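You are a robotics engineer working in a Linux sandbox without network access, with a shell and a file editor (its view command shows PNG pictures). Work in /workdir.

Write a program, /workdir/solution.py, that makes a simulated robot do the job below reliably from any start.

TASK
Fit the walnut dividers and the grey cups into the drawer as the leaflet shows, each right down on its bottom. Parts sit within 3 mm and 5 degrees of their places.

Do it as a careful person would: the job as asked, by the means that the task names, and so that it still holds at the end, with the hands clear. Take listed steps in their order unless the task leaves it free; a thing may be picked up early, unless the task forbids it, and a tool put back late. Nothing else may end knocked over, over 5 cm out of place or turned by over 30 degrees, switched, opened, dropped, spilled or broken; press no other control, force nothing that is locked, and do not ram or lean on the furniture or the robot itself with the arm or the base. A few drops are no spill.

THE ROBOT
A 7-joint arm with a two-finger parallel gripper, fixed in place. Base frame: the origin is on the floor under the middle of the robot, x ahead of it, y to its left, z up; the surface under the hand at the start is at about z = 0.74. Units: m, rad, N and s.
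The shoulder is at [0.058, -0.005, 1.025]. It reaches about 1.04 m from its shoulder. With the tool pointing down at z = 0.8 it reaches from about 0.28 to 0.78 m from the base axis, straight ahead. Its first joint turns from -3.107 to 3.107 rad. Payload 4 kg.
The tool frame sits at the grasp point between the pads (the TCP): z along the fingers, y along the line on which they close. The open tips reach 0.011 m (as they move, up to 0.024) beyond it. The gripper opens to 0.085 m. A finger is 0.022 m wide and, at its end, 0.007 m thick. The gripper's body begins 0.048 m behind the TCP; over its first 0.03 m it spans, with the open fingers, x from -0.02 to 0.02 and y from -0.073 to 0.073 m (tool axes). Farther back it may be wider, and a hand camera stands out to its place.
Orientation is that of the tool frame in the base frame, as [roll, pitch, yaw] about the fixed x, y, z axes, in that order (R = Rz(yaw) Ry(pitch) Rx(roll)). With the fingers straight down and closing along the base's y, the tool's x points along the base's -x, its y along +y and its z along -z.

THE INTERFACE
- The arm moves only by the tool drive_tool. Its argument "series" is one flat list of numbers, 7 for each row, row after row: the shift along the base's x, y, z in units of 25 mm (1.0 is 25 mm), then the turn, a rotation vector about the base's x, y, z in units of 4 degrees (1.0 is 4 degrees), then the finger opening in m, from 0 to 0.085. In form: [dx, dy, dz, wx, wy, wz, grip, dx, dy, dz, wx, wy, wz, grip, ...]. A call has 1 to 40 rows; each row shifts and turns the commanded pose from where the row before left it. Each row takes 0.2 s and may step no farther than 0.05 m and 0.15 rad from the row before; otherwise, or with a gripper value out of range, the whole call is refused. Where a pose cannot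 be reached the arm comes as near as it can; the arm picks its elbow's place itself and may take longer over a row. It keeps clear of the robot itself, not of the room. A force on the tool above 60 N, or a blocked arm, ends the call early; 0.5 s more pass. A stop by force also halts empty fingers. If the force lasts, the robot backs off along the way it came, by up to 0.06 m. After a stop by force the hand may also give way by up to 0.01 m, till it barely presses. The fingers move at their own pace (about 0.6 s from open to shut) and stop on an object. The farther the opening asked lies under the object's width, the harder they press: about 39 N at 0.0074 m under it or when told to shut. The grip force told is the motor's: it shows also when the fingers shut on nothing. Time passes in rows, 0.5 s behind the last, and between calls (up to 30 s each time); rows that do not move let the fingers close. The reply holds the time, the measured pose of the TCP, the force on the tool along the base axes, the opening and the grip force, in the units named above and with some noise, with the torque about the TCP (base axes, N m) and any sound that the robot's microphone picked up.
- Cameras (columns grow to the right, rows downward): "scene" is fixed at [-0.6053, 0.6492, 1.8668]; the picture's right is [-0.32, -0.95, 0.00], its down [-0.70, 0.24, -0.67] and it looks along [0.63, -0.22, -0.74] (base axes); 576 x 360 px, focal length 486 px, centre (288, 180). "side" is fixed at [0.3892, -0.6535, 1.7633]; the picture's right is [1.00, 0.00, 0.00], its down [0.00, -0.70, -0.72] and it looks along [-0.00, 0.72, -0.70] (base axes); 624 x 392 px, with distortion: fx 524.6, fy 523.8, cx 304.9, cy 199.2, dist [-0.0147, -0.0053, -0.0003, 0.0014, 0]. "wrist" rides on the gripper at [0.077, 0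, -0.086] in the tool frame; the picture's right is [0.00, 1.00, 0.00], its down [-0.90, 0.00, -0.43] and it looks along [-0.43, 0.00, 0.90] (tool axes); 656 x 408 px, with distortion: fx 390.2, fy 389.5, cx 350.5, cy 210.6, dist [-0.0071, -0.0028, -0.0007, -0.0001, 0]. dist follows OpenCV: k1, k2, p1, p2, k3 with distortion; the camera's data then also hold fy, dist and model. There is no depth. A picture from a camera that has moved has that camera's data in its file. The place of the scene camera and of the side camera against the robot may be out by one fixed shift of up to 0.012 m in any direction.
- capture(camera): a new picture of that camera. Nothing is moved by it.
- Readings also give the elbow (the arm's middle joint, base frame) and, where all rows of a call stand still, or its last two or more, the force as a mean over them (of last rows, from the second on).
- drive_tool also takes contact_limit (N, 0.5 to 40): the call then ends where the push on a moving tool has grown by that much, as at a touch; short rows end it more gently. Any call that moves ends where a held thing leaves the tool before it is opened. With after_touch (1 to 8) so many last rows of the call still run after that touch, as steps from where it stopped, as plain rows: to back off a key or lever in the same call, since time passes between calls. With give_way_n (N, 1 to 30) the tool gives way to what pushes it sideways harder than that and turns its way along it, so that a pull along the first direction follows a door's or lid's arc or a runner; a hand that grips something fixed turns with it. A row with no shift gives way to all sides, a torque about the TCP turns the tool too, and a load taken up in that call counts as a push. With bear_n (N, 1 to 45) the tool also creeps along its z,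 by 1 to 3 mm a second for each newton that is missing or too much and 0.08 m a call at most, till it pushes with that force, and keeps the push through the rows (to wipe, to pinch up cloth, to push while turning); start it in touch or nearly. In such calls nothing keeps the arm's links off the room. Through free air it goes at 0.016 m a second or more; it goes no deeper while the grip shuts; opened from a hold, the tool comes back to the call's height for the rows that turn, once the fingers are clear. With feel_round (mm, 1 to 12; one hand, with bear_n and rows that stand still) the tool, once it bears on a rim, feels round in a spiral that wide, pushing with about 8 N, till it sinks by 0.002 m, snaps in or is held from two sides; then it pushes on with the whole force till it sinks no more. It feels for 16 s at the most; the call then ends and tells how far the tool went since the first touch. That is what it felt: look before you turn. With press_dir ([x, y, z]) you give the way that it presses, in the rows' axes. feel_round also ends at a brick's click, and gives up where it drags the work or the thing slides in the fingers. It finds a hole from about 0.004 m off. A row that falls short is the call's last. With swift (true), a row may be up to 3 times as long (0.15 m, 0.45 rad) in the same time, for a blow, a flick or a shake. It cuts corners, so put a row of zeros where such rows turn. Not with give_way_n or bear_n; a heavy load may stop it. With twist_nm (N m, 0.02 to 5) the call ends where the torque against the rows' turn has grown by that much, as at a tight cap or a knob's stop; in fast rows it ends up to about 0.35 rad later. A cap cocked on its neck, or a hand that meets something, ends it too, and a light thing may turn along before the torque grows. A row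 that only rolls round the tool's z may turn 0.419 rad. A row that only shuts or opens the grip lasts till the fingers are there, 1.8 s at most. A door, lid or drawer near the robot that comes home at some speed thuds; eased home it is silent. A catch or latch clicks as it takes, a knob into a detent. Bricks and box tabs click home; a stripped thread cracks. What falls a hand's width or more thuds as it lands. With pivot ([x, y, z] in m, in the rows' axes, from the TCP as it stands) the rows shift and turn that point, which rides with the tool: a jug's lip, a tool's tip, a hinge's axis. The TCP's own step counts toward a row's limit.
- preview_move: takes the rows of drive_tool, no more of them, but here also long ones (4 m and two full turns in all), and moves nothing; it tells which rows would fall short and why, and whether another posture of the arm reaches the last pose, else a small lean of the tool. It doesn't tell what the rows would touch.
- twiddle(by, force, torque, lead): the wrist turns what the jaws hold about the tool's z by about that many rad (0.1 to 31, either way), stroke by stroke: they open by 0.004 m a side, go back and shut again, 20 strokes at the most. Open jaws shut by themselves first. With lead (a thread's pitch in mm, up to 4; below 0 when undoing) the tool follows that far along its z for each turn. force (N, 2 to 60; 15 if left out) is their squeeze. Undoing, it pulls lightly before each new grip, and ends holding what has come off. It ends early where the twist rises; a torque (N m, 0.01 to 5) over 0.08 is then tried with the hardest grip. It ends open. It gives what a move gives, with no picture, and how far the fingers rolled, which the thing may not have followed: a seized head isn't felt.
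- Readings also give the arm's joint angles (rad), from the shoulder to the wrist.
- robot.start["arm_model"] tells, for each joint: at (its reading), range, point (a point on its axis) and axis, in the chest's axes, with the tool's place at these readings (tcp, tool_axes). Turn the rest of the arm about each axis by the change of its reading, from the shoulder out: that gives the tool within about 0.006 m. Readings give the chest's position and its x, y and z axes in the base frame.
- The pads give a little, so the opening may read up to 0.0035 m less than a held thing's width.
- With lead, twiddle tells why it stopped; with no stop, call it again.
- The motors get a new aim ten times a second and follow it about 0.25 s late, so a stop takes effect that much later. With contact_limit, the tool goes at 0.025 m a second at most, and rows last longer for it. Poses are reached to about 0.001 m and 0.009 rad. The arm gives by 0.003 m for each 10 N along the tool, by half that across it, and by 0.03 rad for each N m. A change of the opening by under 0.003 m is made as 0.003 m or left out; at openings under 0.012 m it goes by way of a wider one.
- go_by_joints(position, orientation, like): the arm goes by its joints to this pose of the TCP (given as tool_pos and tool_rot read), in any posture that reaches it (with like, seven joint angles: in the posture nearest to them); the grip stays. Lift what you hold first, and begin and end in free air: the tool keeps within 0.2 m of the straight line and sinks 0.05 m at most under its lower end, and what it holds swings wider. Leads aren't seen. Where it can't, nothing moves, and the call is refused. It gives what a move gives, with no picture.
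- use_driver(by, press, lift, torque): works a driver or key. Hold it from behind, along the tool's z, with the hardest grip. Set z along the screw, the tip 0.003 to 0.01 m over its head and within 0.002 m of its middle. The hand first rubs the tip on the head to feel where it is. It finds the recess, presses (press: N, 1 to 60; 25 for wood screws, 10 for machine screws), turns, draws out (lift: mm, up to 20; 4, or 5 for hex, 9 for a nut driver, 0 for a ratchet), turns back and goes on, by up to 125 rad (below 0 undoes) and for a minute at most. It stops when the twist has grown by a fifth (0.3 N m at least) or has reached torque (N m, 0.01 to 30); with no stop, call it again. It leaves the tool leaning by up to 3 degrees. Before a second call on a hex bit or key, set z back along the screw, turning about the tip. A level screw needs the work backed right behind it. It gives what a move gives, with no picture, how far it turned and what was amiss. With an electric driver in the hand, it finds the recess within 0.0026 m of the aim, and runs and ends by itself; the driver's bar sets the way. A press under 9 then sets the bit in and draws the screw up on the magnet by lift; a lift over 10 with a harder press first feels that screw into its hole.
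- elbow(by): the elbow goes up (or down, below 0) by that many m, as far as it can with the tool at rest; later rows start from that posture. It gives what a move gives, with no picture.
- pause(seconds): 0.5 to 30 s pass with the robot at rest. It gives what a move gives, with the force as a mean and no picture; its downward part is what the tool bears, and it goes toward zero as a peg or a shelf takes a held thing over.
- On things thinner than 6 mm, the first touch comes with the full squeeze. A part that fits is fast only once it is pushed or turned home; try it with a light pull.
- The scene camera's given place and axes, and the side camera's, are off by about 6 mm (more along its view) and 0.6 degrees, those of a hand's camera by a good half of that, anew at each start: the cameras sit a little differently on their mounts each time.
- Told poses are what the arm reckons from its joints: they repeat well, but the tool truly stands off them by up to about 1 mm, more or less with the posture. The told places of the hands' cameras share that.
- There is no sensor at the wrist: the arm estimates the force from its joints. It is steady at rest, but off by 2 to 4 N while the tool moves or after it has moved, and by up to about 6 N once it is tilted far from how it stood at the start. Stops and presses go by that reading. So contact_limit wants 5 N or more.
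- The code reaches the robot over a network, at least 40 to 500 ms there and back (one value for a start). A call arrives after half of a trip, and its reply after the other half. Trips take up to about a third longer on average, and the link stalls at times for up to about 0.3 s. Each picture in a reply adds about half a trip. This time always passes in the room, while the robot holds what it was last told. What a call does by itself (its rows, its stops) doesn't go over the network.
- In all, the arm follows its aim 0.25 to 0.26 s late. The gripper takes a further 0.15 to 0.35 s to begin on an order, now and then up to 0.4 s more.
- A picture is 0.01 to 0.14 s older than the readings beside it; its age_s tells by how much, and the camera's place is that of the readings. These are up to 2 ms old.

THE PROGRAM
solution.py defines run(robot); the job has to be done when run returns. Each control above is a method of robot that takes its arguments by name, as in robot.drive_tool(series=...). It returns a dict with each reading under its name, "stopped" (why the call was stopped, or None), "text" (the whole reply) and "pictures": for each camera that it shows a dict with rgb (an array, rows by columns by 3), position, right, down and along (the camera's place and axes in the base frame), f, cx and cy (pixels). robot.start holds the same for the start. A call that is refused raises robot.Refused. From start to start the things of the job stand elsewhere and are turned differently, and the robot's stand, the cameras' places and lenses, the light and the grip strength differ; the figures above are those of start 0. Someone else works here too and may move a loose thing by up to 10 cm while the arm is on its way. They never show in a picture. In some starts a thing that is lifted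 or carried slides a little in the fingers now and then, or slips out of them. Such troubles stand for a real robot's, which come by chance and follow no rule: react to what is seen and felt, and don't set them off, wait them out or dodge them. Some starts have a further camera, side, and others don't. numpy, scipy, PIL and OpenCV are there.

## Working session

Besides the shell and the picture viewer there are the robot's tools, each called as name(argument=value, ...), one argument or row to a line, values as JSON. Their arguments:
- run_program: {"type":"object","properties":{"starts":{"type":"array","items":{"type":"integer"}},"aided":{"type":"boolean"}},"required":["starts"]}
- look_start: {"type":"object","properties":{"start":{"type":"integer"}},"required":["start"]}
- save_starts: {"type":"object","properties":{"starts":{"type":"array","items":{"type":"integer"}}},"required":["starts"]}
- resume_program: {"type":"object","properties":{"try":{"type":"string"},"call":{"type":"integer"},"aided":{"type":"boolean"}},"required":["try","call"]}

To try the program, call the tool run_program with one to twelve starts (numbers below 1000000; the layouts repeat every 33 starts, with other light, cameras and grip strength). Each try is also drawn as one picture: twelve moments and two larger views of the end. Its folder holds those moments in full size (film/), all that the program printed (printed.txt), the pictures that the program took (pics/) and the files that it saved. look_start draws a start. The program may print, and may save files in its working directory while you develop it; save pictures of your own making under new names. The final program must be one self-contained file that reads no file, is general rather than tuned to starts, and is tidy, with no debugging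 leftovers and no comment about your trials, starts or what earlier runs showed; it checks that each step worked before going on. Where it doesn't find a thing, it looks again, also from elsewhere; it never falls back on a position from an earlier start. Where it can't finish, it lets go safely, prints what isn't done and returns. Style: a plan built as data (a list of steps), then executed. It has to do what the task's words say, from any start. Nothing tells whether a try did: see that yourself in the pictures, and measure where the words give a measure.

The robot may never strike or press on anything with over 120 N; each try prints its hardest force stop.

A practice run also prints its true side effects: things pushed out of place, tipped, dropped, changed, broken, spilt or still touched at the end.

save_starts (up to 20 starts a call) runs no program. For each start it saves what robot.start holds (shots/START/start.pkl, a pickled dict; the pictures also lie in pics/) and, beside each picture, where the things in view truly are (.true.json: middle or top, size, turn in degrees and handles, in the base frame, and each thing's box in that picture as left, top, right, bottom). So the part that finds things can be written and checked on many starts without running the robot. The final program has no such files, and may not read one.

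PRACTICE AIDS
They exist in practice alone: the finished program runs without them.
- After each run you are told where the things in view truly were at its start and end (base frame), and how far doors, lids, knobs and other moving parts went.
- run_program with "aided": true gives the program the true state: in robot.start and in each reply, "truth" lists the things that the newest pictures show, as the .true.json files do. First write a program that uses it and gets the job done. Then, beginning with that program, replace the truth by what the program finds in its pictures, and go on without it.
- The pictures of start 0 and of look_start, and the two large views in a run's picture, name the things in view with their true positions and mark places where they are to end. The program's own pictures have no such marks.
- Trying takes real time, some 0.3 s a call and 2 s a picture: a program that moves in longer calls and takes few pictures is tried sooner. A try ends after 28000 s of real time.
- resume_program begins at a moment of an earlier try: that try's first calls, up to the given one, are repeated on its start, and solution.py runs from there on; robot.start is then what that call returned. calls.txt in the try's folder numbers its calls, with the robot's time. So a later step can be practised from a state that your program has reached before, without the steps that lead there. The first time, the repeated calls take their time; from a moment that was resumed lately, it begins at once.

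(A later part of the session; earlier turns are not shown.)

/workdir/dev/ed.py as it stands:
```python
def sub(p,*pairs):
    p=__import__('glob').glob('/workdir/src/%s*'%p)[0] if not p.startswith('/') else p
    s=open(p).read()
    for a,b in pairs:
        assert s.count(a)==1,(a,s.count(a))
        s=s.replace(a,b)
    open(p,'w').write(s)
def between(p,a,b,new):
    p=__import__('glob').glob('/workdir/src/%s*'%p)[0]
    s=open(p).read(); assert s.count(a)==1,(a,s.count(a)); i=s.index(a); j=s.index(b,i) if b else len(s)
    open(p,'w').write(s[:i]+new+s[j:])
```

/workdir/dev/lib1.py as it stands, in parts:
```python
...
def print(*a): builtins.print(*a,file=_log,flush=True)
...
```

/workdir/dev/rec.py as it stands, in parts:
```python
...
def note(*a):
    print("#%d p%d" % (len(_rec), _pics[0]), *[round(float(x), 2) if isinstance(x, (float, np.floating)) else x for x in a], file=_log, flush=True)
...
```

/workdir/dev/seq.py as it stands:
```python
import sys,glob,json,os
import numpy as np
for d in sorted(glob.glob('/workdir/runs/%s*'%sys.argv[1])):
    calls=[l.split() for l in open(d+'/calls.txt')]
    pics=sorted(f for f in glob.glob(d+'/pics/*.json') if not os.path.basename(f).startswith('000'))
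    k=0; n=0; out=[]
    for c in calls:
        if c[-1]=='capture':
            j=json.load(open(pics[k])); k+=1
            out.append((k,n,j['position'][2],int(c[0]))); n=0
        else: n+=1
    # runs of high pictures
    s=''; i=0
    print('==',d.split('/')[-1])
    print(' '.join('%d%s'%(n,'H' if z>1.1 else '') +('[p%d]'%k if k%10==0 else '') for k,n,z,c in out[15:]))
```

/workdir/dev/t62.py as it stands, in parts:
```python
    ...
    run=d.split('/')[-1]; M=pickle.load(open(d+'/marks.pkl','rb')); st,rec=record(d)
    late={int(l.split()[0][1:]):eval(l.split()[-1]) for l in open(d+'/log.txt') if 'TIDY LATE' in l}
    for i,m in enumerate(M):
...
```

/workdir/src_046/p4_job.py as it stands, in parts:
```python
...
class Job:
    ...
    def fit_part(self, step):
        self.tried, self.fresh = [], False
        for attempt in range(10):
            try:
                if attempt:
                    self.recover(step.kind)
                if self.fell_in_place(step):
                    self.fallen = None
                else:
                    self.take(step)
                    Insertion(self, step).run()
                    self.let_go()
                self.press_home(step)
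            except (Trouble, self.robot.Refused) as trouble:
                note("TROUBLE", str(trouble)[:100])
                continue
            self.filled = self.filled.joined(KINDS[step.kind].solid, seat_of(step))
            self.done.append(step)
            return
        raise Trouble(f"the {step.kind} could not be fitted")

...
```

View /workdir/runs/046_start605/film.png

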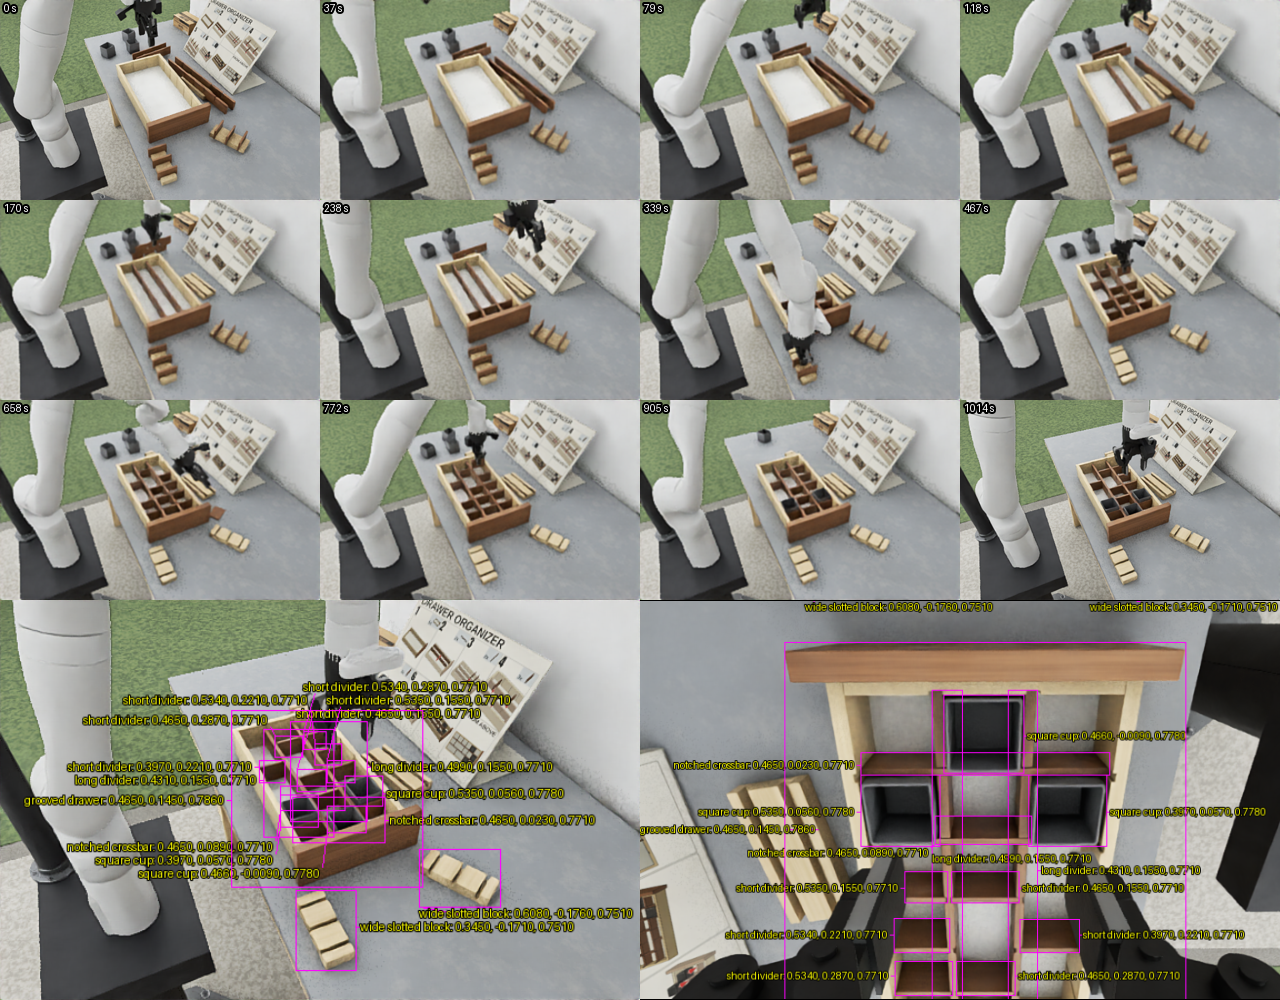

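```bash
cd /workdir/dev; cat > fin2.py <<'E'
import numpy as np,sys
P=[np.array(p,float) for p in ([(0,34.5),(0,-34.5)],[(132,0),(66,0)],[(0,0),(-132,0),(-66,-69),(0,69),(-66,69),(-132,69)],[(99,-69),(99,69),(165,0)])]
for l in sys.stdin:
    if not l.strip(): continue
    n,x,y,a,*s=l.split(); x,y,a=float(x),float(y),np.radians(float(a)); R=np.array([[np.cos(a),-np.sin(a)],[np.sin(a),np.cos(a)]])
    q=(np.array(s,float).reshape(-1,2)-(x,y))@R*1000+(9.35,0); out=[]
    for g,p in zip(np.split(q,[2,4,10]),P):
        d=np.linalg.norm(g[:,None]-p,axis=2); assert sorted(d.argmin(1))==list(range(len(p))); out.append(d.min(1).max())
    print(n,np.round(out,1))
E
python3 fin2.py <<'E'
600 .332 .326 -45 .349 .357 .301 .308 .372 .285 .418 .239 .325 .332 .374 .381 .281 .475 .232 .425 .23 .33 .327 .428 .348 .214 .445 .311 .442 .216
601 .465 -.155 -90 .499 -.145 .431 -.145 .465 -.211 .465 -.277 .396 -.079 .465 -.145 .465 -.013 .534 -.145 .535 -.079 .534 -.013 .396 -.244 .534 -.244 .466 -.31
602 .465 -.155 -90 .499 -.145 .43 -.145 .465 -.277 .465 -.211 .465 -.145 .465 -.014 .534 -.08 .396 -.079 .534 -.146 .534 -.013 .395 -.244 .533 -.244 .465 -.31
603 .415 -.105 -90 .45 -.095 .381 -.095 .415 -.161 .415 -.227 .415 -.095 .415 .037 .484 -.03 .346 -.029 .484 -.095 .485 .037 .485 -.193 .345 -.195 .416 -.26
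604 .515 .045 -90 .55 .055 .481 .055 .515 -.011 .515 -.077 .515 .055 .515 .187 .447 .121 .585 .055 .584 .121 .585 .187 .446 -.043 .585 -.044 .515 -.11
605 .465 .145 -90 .499 .155 .431 .155 .465 .089 .465 .023 .465 .155 .465 .287 .397 .221 .535 .155 .534 .221 .534 .287 .397 .057 .535 .056 .466 -.009
606 .415 .045 -90 .449 .055 .38 .055 .415 -.011 .414 -.077 .415 .055 .415 .187 .346 .121 .484 .055 .484 .121 .485 .187 .485 -.044 .416 -.11 .347 -.044
607 .261 .396 -45 .279 .428 .23 .379 .301 .357 .348 .31 .255 .403 .161 .497 .303 .452 .159 .401 .256 .499 .21 .546 .276 .284 .372 .382 .372 .285
608 .297 .361 -45 .314 .392 .266 .344 .337 .321 .383 .274 .29 .368 .197 .461 .195 .366 .338 .417 .292 .463 .245 .51 .31 .25 .41 .346 .407 .252
609 .396 -.261 -135 .428 -.279 .379 -.23 .357 -.301 .31 -.348 .403 -.255 .496 -.161 .401 -.159 .452 -.304 .499 -.257 .546 -.21 .285 -.276 .383 -.374 .287 -.371
610 .332 .397 -45 .35 .428 .301 .379 .372 .357 .419 .31 .326 .404 .232 .497 .229 .401 .374 .452 .328 .499 .281 .545 .444 .382 .346 .285 .441 .287
611 .332 .396 -45 .349 .427 .3 .379 .372 .356 .419 .31 .325 .403 .232 .496 .229 .401 .374 .452 .327 .499 .281 .545 .348 .284 .445 .382 .441 .288
E
grep -i -c "thud\|left the\|leaves\|slip" ../runs/046*/calls.txt; sed -n 1,12p ../runs/046_start605/calls.txt | cut -c1-200
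```

```text
600 [0.8 0.9 1.  1.4]
601 [0.8 0.7 1.2 1.2]
602 [0.8 0.7 0.7 1.2]
603 [0.8 0.6 1.2 1.9]
604 [0.8 0.7 1.2 1.7]
605 [0.8 0.7 1.2 1.9]
606 [0.8 1.2 1.2 1.2]
607 [1.  1.1 1.3 1.3]
608 [0.8 0.8 1.3 2. ]
609 [1.  1.1 1.3 1.8]
610 [0.2 0.4 1.1 1.1]
611 [1.3 0.8 1.1 2.3]
../runs/046_start600/calls.txt:0
../runs/046_start601/calls.txt:0
../runs/046_start602/calls.txt:0
../runs/046_start603/calls.txt:0
../runs/046_start604/calls.txt:0
../runs/046_start605/calls.txt:0
../runs/046_start606/calls.txt:0
../runs/046_start607/calls.txt:0
../runs/046_start608/calls.txt:0
../runs/046_start609/calls.txt:0
../runs/046_start610/calls.txt:0
../runs/046_start611/calls.txt:0
1 0.1 s capture
2 2.9 s drive_tool
3 5.9 s go_by_joints
4 11.8 s drive_tool
5 11.9 s capture
6 15.5 s drive_tool
7 15.6 s capture
8 19.8 s drive_tool
9 19.9 s capture
10 24.0 s drive_tool
11 24.2 s capture
12 28.3 s drive_tool
```

```bash
cd /workdir/dev; cat fs.py; python3 fs.py e46 4 046 601:21 601:23 602:60 602:62 605:30 605:32 605:64 605:77 605:108 605:110 605:118 605:119 606:56 607:64 609:61 609:63
```

```text
# usage: fs.py NAME COLS RUN start:pic ...  (pictures of a clean run, counted from 1)
import cv2,numpy as np,glob,sys,os
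name,cols,run=sys.argv[1],int(sys.argv[2]),sys.argv[3]; w=1200//cols; ims=[]
for a in sys.argv[4:]:
    s,p=map(int,a.split(':'))
    f=sorted(f for f in glob.glob('/workdir/runs/%s_start%d/pics/*.png'%(run,s)) if not os.path.basename(f).startswith('000'))[p-1]
    im=cv2.resize(cv2.imread(f),(w,int(w*408/656)),interpolation=cv2.INTER_AREA)
    cv2.putText(im,a,(4,16),0,0.55,(0,255,255),2); ims.append(im)
while len(ims)%cols: ims.append(ims[0]*0)
cv2.imwrite('/workdir/v/%s.png'%name,np.vstack([np.hstack(ims[i:i+cols]) for i in range(0,len(ims),cols)]))
```

View /workdir/v/e46.png

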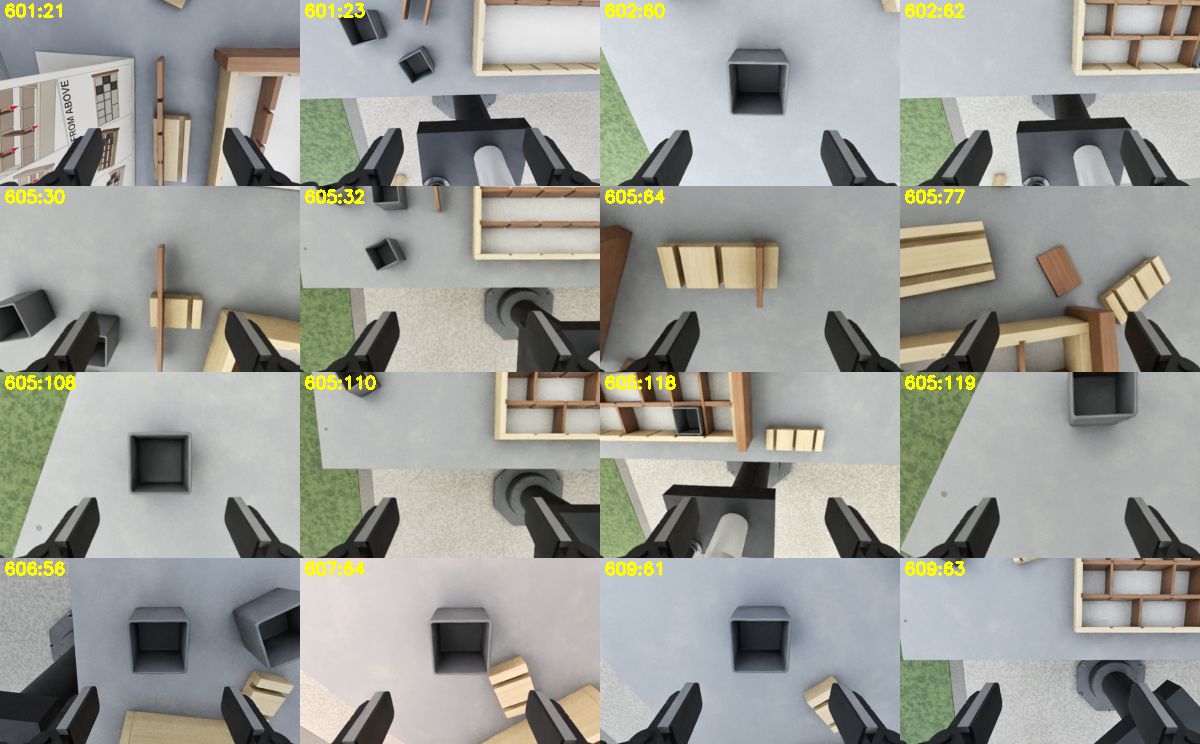

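```bash
cd /workdir/runs; grep -h -B2 "TROUBLE" 038*/log.txt 039*/log.txt 041*/log.txt | grep "TROUBLE" | cut -d' ' -f3- | sed 's/row [0-9]*/row N/' | cut -c1-130 | sort | uniq -c | sort -rn; grep -c TROUBLE 038*/log.txt 039*/log.txt 041*/log.txt | sed 's/\/log.txt//' | awk -F'[:t]' '{print}' | tr '\n' ' '; cd ../dev; python3 seq.py 040 | grep -v == | grep -o "[0-9]*H\(\[p[0-9]*\]\)\? " | awk '{n=$1+0; if(n>=7) c++} END{print "\n040 resurveys + 12 normal:",c}'
```

```text
      4 TROUBLE the arm was stopped on its way: stopped in row N: the held thing left the tool; the commanded pose 
      3 TROUBLE the short divider does not go in
      3 TROUBLE the cup does not stand as it seemed to
      2 TROUBLE the short divider has been moved
      2 TROUBLE the long divider did not come up: stopped in row N: the held thing left the tool; the commanded pose
      2 TROUBLE the cup did not come up: stopped in row N: the held thing left the tool; the commanded pose is now t
      2 TROUBLE the crossbar has moved in the fingers
      2 TROUBLE the crossbar has been moved
      1 TROUBLE the cup does not sit in the fingers as it was taken
      1 TROUBLE the arm was stopped on its way: row N (row 1: joint 6 at its end (1 is at the shoulder); short by 0.
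038_start156:0 038_start157:0 038_start158:0 038_start159:3 038_start160:0 038_start161:2 038_start162:0 038_start163:5 038_start164:0 038_start165:0 038_start166:1 038_start167:3 039_start201:0 039_start204:0 039_start207:1 039_start210:0 039_start213:2 039_start216:0 039_start219:0 039_start222:0 039_start225:0 039_start228:1 039_start229:0 039_start230:2 041_start335:0 041_start347:0 041_start432:0 041_start435:0 041_start438:0 041_start441:0 041_start444:0 041_start447:1 041_start450:0 041_start453:1 
040 resurveys + 12 normal: 22
```

```bash
cd /workdir/dev; python3 - <<'E'
for s,p in [(602,60),(605,108),(606,56),(607,64),(609,61),(601,22),(605,30),(605,64)]:
    L=[l.split() for l in open(f'/workdir/runs/046_start{s}/calls.txt')]
    caps=[i for i,l in enumerate(L) if l[3]=='capture']
    i=caps[p-1]; j=caps[p]
    print(s,p,' | '.join(f"{l[0]} {l[1]} {l[3][:5]}" for l in L[i:j+1]))
E
cat > /workdir/solution.py <<'E'
def run(robot):
    print(robot.start["text"][:700])
E
```

```text
602 60 263 553.8 captu | 264 556.0 drive | 265 558.3 drive | 266 559.9 drive | 267 561.5 drive | 268 563.1 drive | 269 564.4 drive | 270 568.8 drive | 271 569.0 captu
605 108 435 873.6 captu | 436 875.4 drive | 437 877.6 drive | 438 879.2 drive | 439 881.8 drive | 440 883.1 drive | 441 884.6 drive | 442 885.5 elbow | 443 886.4 drive | 444 887.4 elbow | 445 888.3 drive | 446 889.2 elbow | 447 890.3 drive | 448 894.7 drive | 449 894.9 captu
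606 56 237 472.9 captu | 238 474.7 drive | 239 476.8 drive | 240 478.0 drive | 241 479.3 drive | 242 480.8 drive | 243 482.6 go_by | 244 486.4 drive | 245 486.6 captu
607 64 289 537.7 captu | 290 539.6 drive | 291 541.8 drive | 292 543.1 drive | 293 545.3 drive | 294 547.1 drive | 295 548.2 drive | 296 549.4 drive | 297 552.4 drive | 298 552.4 captu
609 61 266 593.4 captu | 267 595.7 drive | 268 598.3 drive | 269 600.0 drive | 270 601.3 drive | 271 602.9 drive | 272 604.4 drive | 273 608.9 drive | 274 609.3 captu
601 22 69 133.0 captu | 70 137.3 drive | 71 137.4 captu
605 30 108 206.0 captu | 109 208.3 drive | 110 210.6 drive | 111 212.0 drive | 112 214.2 drive | 113 214.9 drive | 114 216.3 drive | 115 217.6 drive | 116 220.8 drive | 117 220.9 captu
605 64 255 486.1 captu | 256 487.8 drive | 257 490.0 drive | 258 491.6 drive | 259 494.0 drive | 260 496.6 drive | 261 498.2 drive | 262 499.4 drive | 263 502.0 drive | 264 502.1 captu
```

resume_program(
  try="046_start602",
  call=267,
)

```text
start 602: the program ran to its end; ended at 562 s after 0 calls; force stops 0; side effects: none; picture: runs/047_start602/film.png
truly, at the start (base frame, m): long divider middle [0.636, -0.163, 0.77], turned -94.0 degrees; long divider middle [0.675, -0.165, 0.77], turned -94.0 degrees; notched crossbar middle [0.585, 0.171, 0.77], turned -63.0 degrees; notched crossbar middle [0.605, 0.134, 0.77], turned -63.0 degrees; short divider middle [0.472, -0.424, 0.77], turned -94.0 degrees; short divider middle [0.469, -0.468, 0.77], turned -94.0 degrees; short divider middle [0.466, -0.513, 0.77], turned -94.0 degrees; short divider middle [0.628, -0.42, 0.77], turned -113.0 degrees; short divider middle [0.61, -0.461, 0.77], turned -113.0 degrees; short divider middle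 [0.592, -0.502, 0.77], turned -113.0 degrees; square cup middle [0.397, 0.259, 0.769], turned -31.0 degrees; square cup middle [0.501, 0.316, 0.769], turned 84.0 degrees; square cup middle [0.622, 0.383, 0.769], turned 0.0 degrees; narrow slotted block middle [0.595, 0.153, 0.751], turned -63.0 degrees
truly, at the end (base frame, m): long divider middle [0.499, -0.145, 0.771], turned -90.0 degrees; long divider middle [0.43, -0.145, 0.771], turned -90.0 degrees; notched crossbar middle [0.465, -0.277, 0.771], turned -90.0 degrees; notched crossbar middle [0.465, -0.211, 0.771], turned -90.0 degrees; short divider middle [0.465, -0.145, 0.771], turned -90.0 degrees; short divider middle [0.465, -0.014, 0.771], turned -90.0 degrees; short divider middle [0.534, -0.08, 0.771], turned -90.0 degrees; short divider middle [0.396, -0.079, 0.771], turned -90.0 degrees; short divider middle [0.534, -0.146, 0.771], turned -90.0 degrees; short divider middle [0.534, -0.013, 0.771], turned -90.0 degrees; square cup middle [0.395, -0.244, 0.778], turned -90.0 degrees; square cup middle [0.589, 0.294, 0.769], turned 86.0 degrees; square cup middle [0.622, 0.383, 0.769], turned 0.0 degrees; narrow slotted block middle [0.595, 0.153, 0.751], turned -63.0 degrees; bumper carton middle [0.89, 0.35, 0.775], turned -82.0 degrees
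t: 561.5
tool_pos: [0.4993, 0.3166, 0.7916]
tool_rot: [-3.138, 0.0, -0.098]
wrist_force: [-0.6, 2.0, 0.4]
mean force: [-0.56, 2.02, 0.34]
torque: [-0.35, -0.2, 0.09]
opening: 0.05
grasp_force: 0.0
joint angles: [0.625, 0.82, 0.009, 1.485, -0.01, 0.836, -0.71]
elbow: [0.3128, 0.1759, 1.312]
joints allow a turn about the tool's z of: [3.142, -4.538]
chest position: [0.0001, 0.0002, 1.0249]
chest axes: [[1.0, 0.0, 0.0], [0.0, 1.0, 0.0], [0.0, 0.0, 1.0]]
```

resume_program(
  try="046_start606",
  call=240,
)

```text
start 606: the program ran to its end; ended at 478 s after 0 calls; force stops 0; side effects: tidy cup0 is still touched; picture: runs/048_start606/film.png
truly, at the start (base frame, m): long divider middle [0.599, 0.074, 0.77], turned -101.0 degrees; long divider middle [0.638, 0.067, 0.77], turned -101.0 degrees; notched crossbar middle [0.494, 0.34, 0.77], turned -96.0 degrees; notched crossbar middle [0.49, 0.298, 0.77], turned -96.0 degrees; short divider middle [0.416, -0.224, 0.77], turned -88.0 degrees; short divider middle [0.417, -0.269, 0.77], turned -88.0 degrees; short divider middle [0.419, -0.313, 0.77], turned -88.0 degrees; short divider middle [0.507, -0.256, 0.77], turned -56.0 degrees; short divider middle [0.532, -0.293, 0.77], turned -56.0 degrees; short divider middle [0.557, -0.33, 0.77], turned -56.0 degrees; square cup middle [0.336, 0.398, 0.769], turned -172.0 degrees; square cup middle [0.62, 0.544, 0.769], turned 0.0 degrees; square cup middle [0.457, 0.428, 0.769], turned -144.0 degrees; grooved drawer middle [0.415, 0.045, 0.786], turned -90.0 degrees; wide slotted block middle [0.417, -0.269, 0.751], turned -88.0 degrees; wide slotted block middle [0.532, -0.293, 0.751], turned -56.0 degrees
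truly, at the end (base frame, m): long divider middle [0.449, 0.055, 0.771], turned -90.0 degrees; long divider middle [0.38, 0.055, 0.771], turned -90.0 degrees; notched crossbar middle [0.415, -0.011, 0.771], turned -90.0 degrees; notched crossbar middle [0.414, -0.077, 0.771], turned -90.0 degrees; short divider middle [0.415, 0.055, 0.771], turned -90.0 degrees; short divider middle [0.415, 0.187, 0.771], turned -90.0 degrees; short divider middle [0.346, 0.121, 0.771], turned -90.0 degrees; short divider middle [0.484, 0.055, 0.771], turned -90.0 degrees; short divider middle [0.484, 0.121, 0.771], turned -90.0 degrees; short divider middle [0.485, 0.187, 0.771], turned -90.0 degrees; square cup middle [0.376, 0.436, 0.769], turned -170.0 degrees; square cup middle [0.62, 0.544, 0.769], turned 0.0 degrees; square cup middle [0.457, 0.428, 0.769], turned -144.0 degrees; narrow slotted block middle [0.492, 0.319, 0.751], turned -96.0 degrees; grooved drawer middle [0.415, 0.045, 0.786], turned -90.0 degrees; long slotted block middle [0.618, 0.071, 0.751], turned -11.0 degrees
t: 478.0
tool_pos: [0.3365, 0.3983, 0.8111]
tool_rot: [-3.141, -0.002, 1.712]
wrist_force: [-1.2, -1.8, -0.9]
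mean force: [-1.35, -2.04, -0.5]
torque: [0.32, -0.29, -0.01]
opening: 0.079
grasp_force: 0.8
joint angles: [0.75, 0.726, -0.333, 1.681, 0.311, 0.787, 0.485]
elbow: [0.2668, 0.1849, 1.3409]
joints allow a turn about the tool's z of: [4.712, -3.142]
chest position: [0.0001, 0.0001, 1.0248]
chest axes: [[1.0, 0.0, 0.0], [0.0, 1.0, 0.0], [0.0, 0.0, 1.0]]
```

resume_program(
  try="046_start609",
  call=270,
)

```text
start 609: the program ran to its end; ended at 601 s after 0 calls; force stops 0; side effects: none; picture: runs/049_start609/film.png
truly, at the start (base frame, m): long divider middle [0.559, -0.366, 0.77], turned -143.0 degrees; long divider middle [0.583, -0.398, 0.77], turned -143.0 degrees; notched crossbar middle [0.69, -0.07, 0.77], turned -120.0 degrees; notched crossbar middle [0.669, -0.106, 0.77], turned -120.0 degrees; short divider middle [0.178, -0.477, 0.77], turned -126.0 degrees; short divider middle [0.151, -0.514, 0.77], turned -126.0 degrees; short divider middle [0.125, -0.55, 0.77], turned -126.0 degrees; short divider middle [0.308, -0.574, 0.77], turned -111.0 degrees; short divider middle [0.292, -0.616, 0.77], turned -111.0 degrees; short divider middle [0.276, -0.658, 0.77], turned -111.0 degrees; square cup middle [0.607, 0.072, 0.769], turned 55.0 degrees; square cup middle [0.746, 0.05, 0.769], turned 20.0 degrees; square cup middle [0.921, -0.061, 0.769], turned 64.0 degrees; narrow slotted block middle [0.679, -0.088, 0.751], turned -120.0 degrees; grooved drawer middle [0.396, -0.261, 0.786], turned -135.0 degrees
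truly, at the end (base frame, m): long divider middle [0.427, -0.279, 0.771], turned -135.0 degrees; long divider middle [0.379, -0.23, 0.771], turned -135.0 degrees; notched crossbar middle [0.357, -0.301, 0.771], turned -135.0 degrees; notched crossbar middle [0.31, -0.348, 0.771], turned -135.0 degrees; short divider middle [0.403, -0.255, 0.771], turned -135.0 degrees; short divider middle [0.497, -0.161, 0.771], turned -135.0 degrees; short divider middle [0.401, -0.159, 0.771], turned -135.0 degrees; short divider middle [0.452, -0.304, 0.771], turned -135.0 degrees; short divider middle [0.499, -0.257, 0.771], turned -135.0 degrees; short divider middle [0.546, -0.21, 0.771], turned -135.0 degrees; square cup middle [0.285, -0.276, 0.778], turned 45.0 degrees; square cup middle [0.807, 0.04, 0.769], turned 15.0 degrees; square cup middle [0.921, -0.061, 0.769], turned 64.0 degrees; narrow slotted block middle [0.679, -0.088, 0.751], turned -120.0 degrees; bumper carton middle [1.054, -0.205, 0.775], turned -127.0 degrees
t: 601.3
tool_pos: [0.7458, 0.049, 0.7919]
tool_rot: [-3.136, -0.007, 0.36]
wrist_force: [0.5, 0.1, 0.1]
mean force: [0.51, 0.09, 0.12]
torque: [-0.12, 0.09, -0.18]
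opening: 0.05
grasp_force: 0.0
joint angles: [0.059, 1.159, -0.026, 0.71, 0.019, 1.269, 0.284]
elbow: [0.4452, 0.0171, 1.1929]
joints allow a turn about the tool's z of: [3.665, -2.967]
chest position: [0.0, -0.0001, 1.025]
chest axes: [[1.0, 0.0, 0.0], [0.0, 1.0, 0.0], [0.0, 0.0, 1.0]]
```

```bash
cd /workdir/dev; python3 - <<'E'
from ed import *
sub('p4',('''                note("TROUBLE", str(trouble)[:100])
''','''                note("TROUBLE", str(trouble)[:100])
                print(f"Setback with a {step.kind} of panel {step.panel}: {trouble}.")
'''))
E
python3 strip.py /workdir/solution.py; cp /workdir/solution.py clean_050.py; python3 -m py_compile /workdir/solution.py; diff clean_046.py clean_050.py
```

```text
used once: []
lines 1727 longest 120 over 125: 0
1679a1680
>                 print(f"Setback with a {step.kind} of panel {step.panel}: {trouble}.")
```

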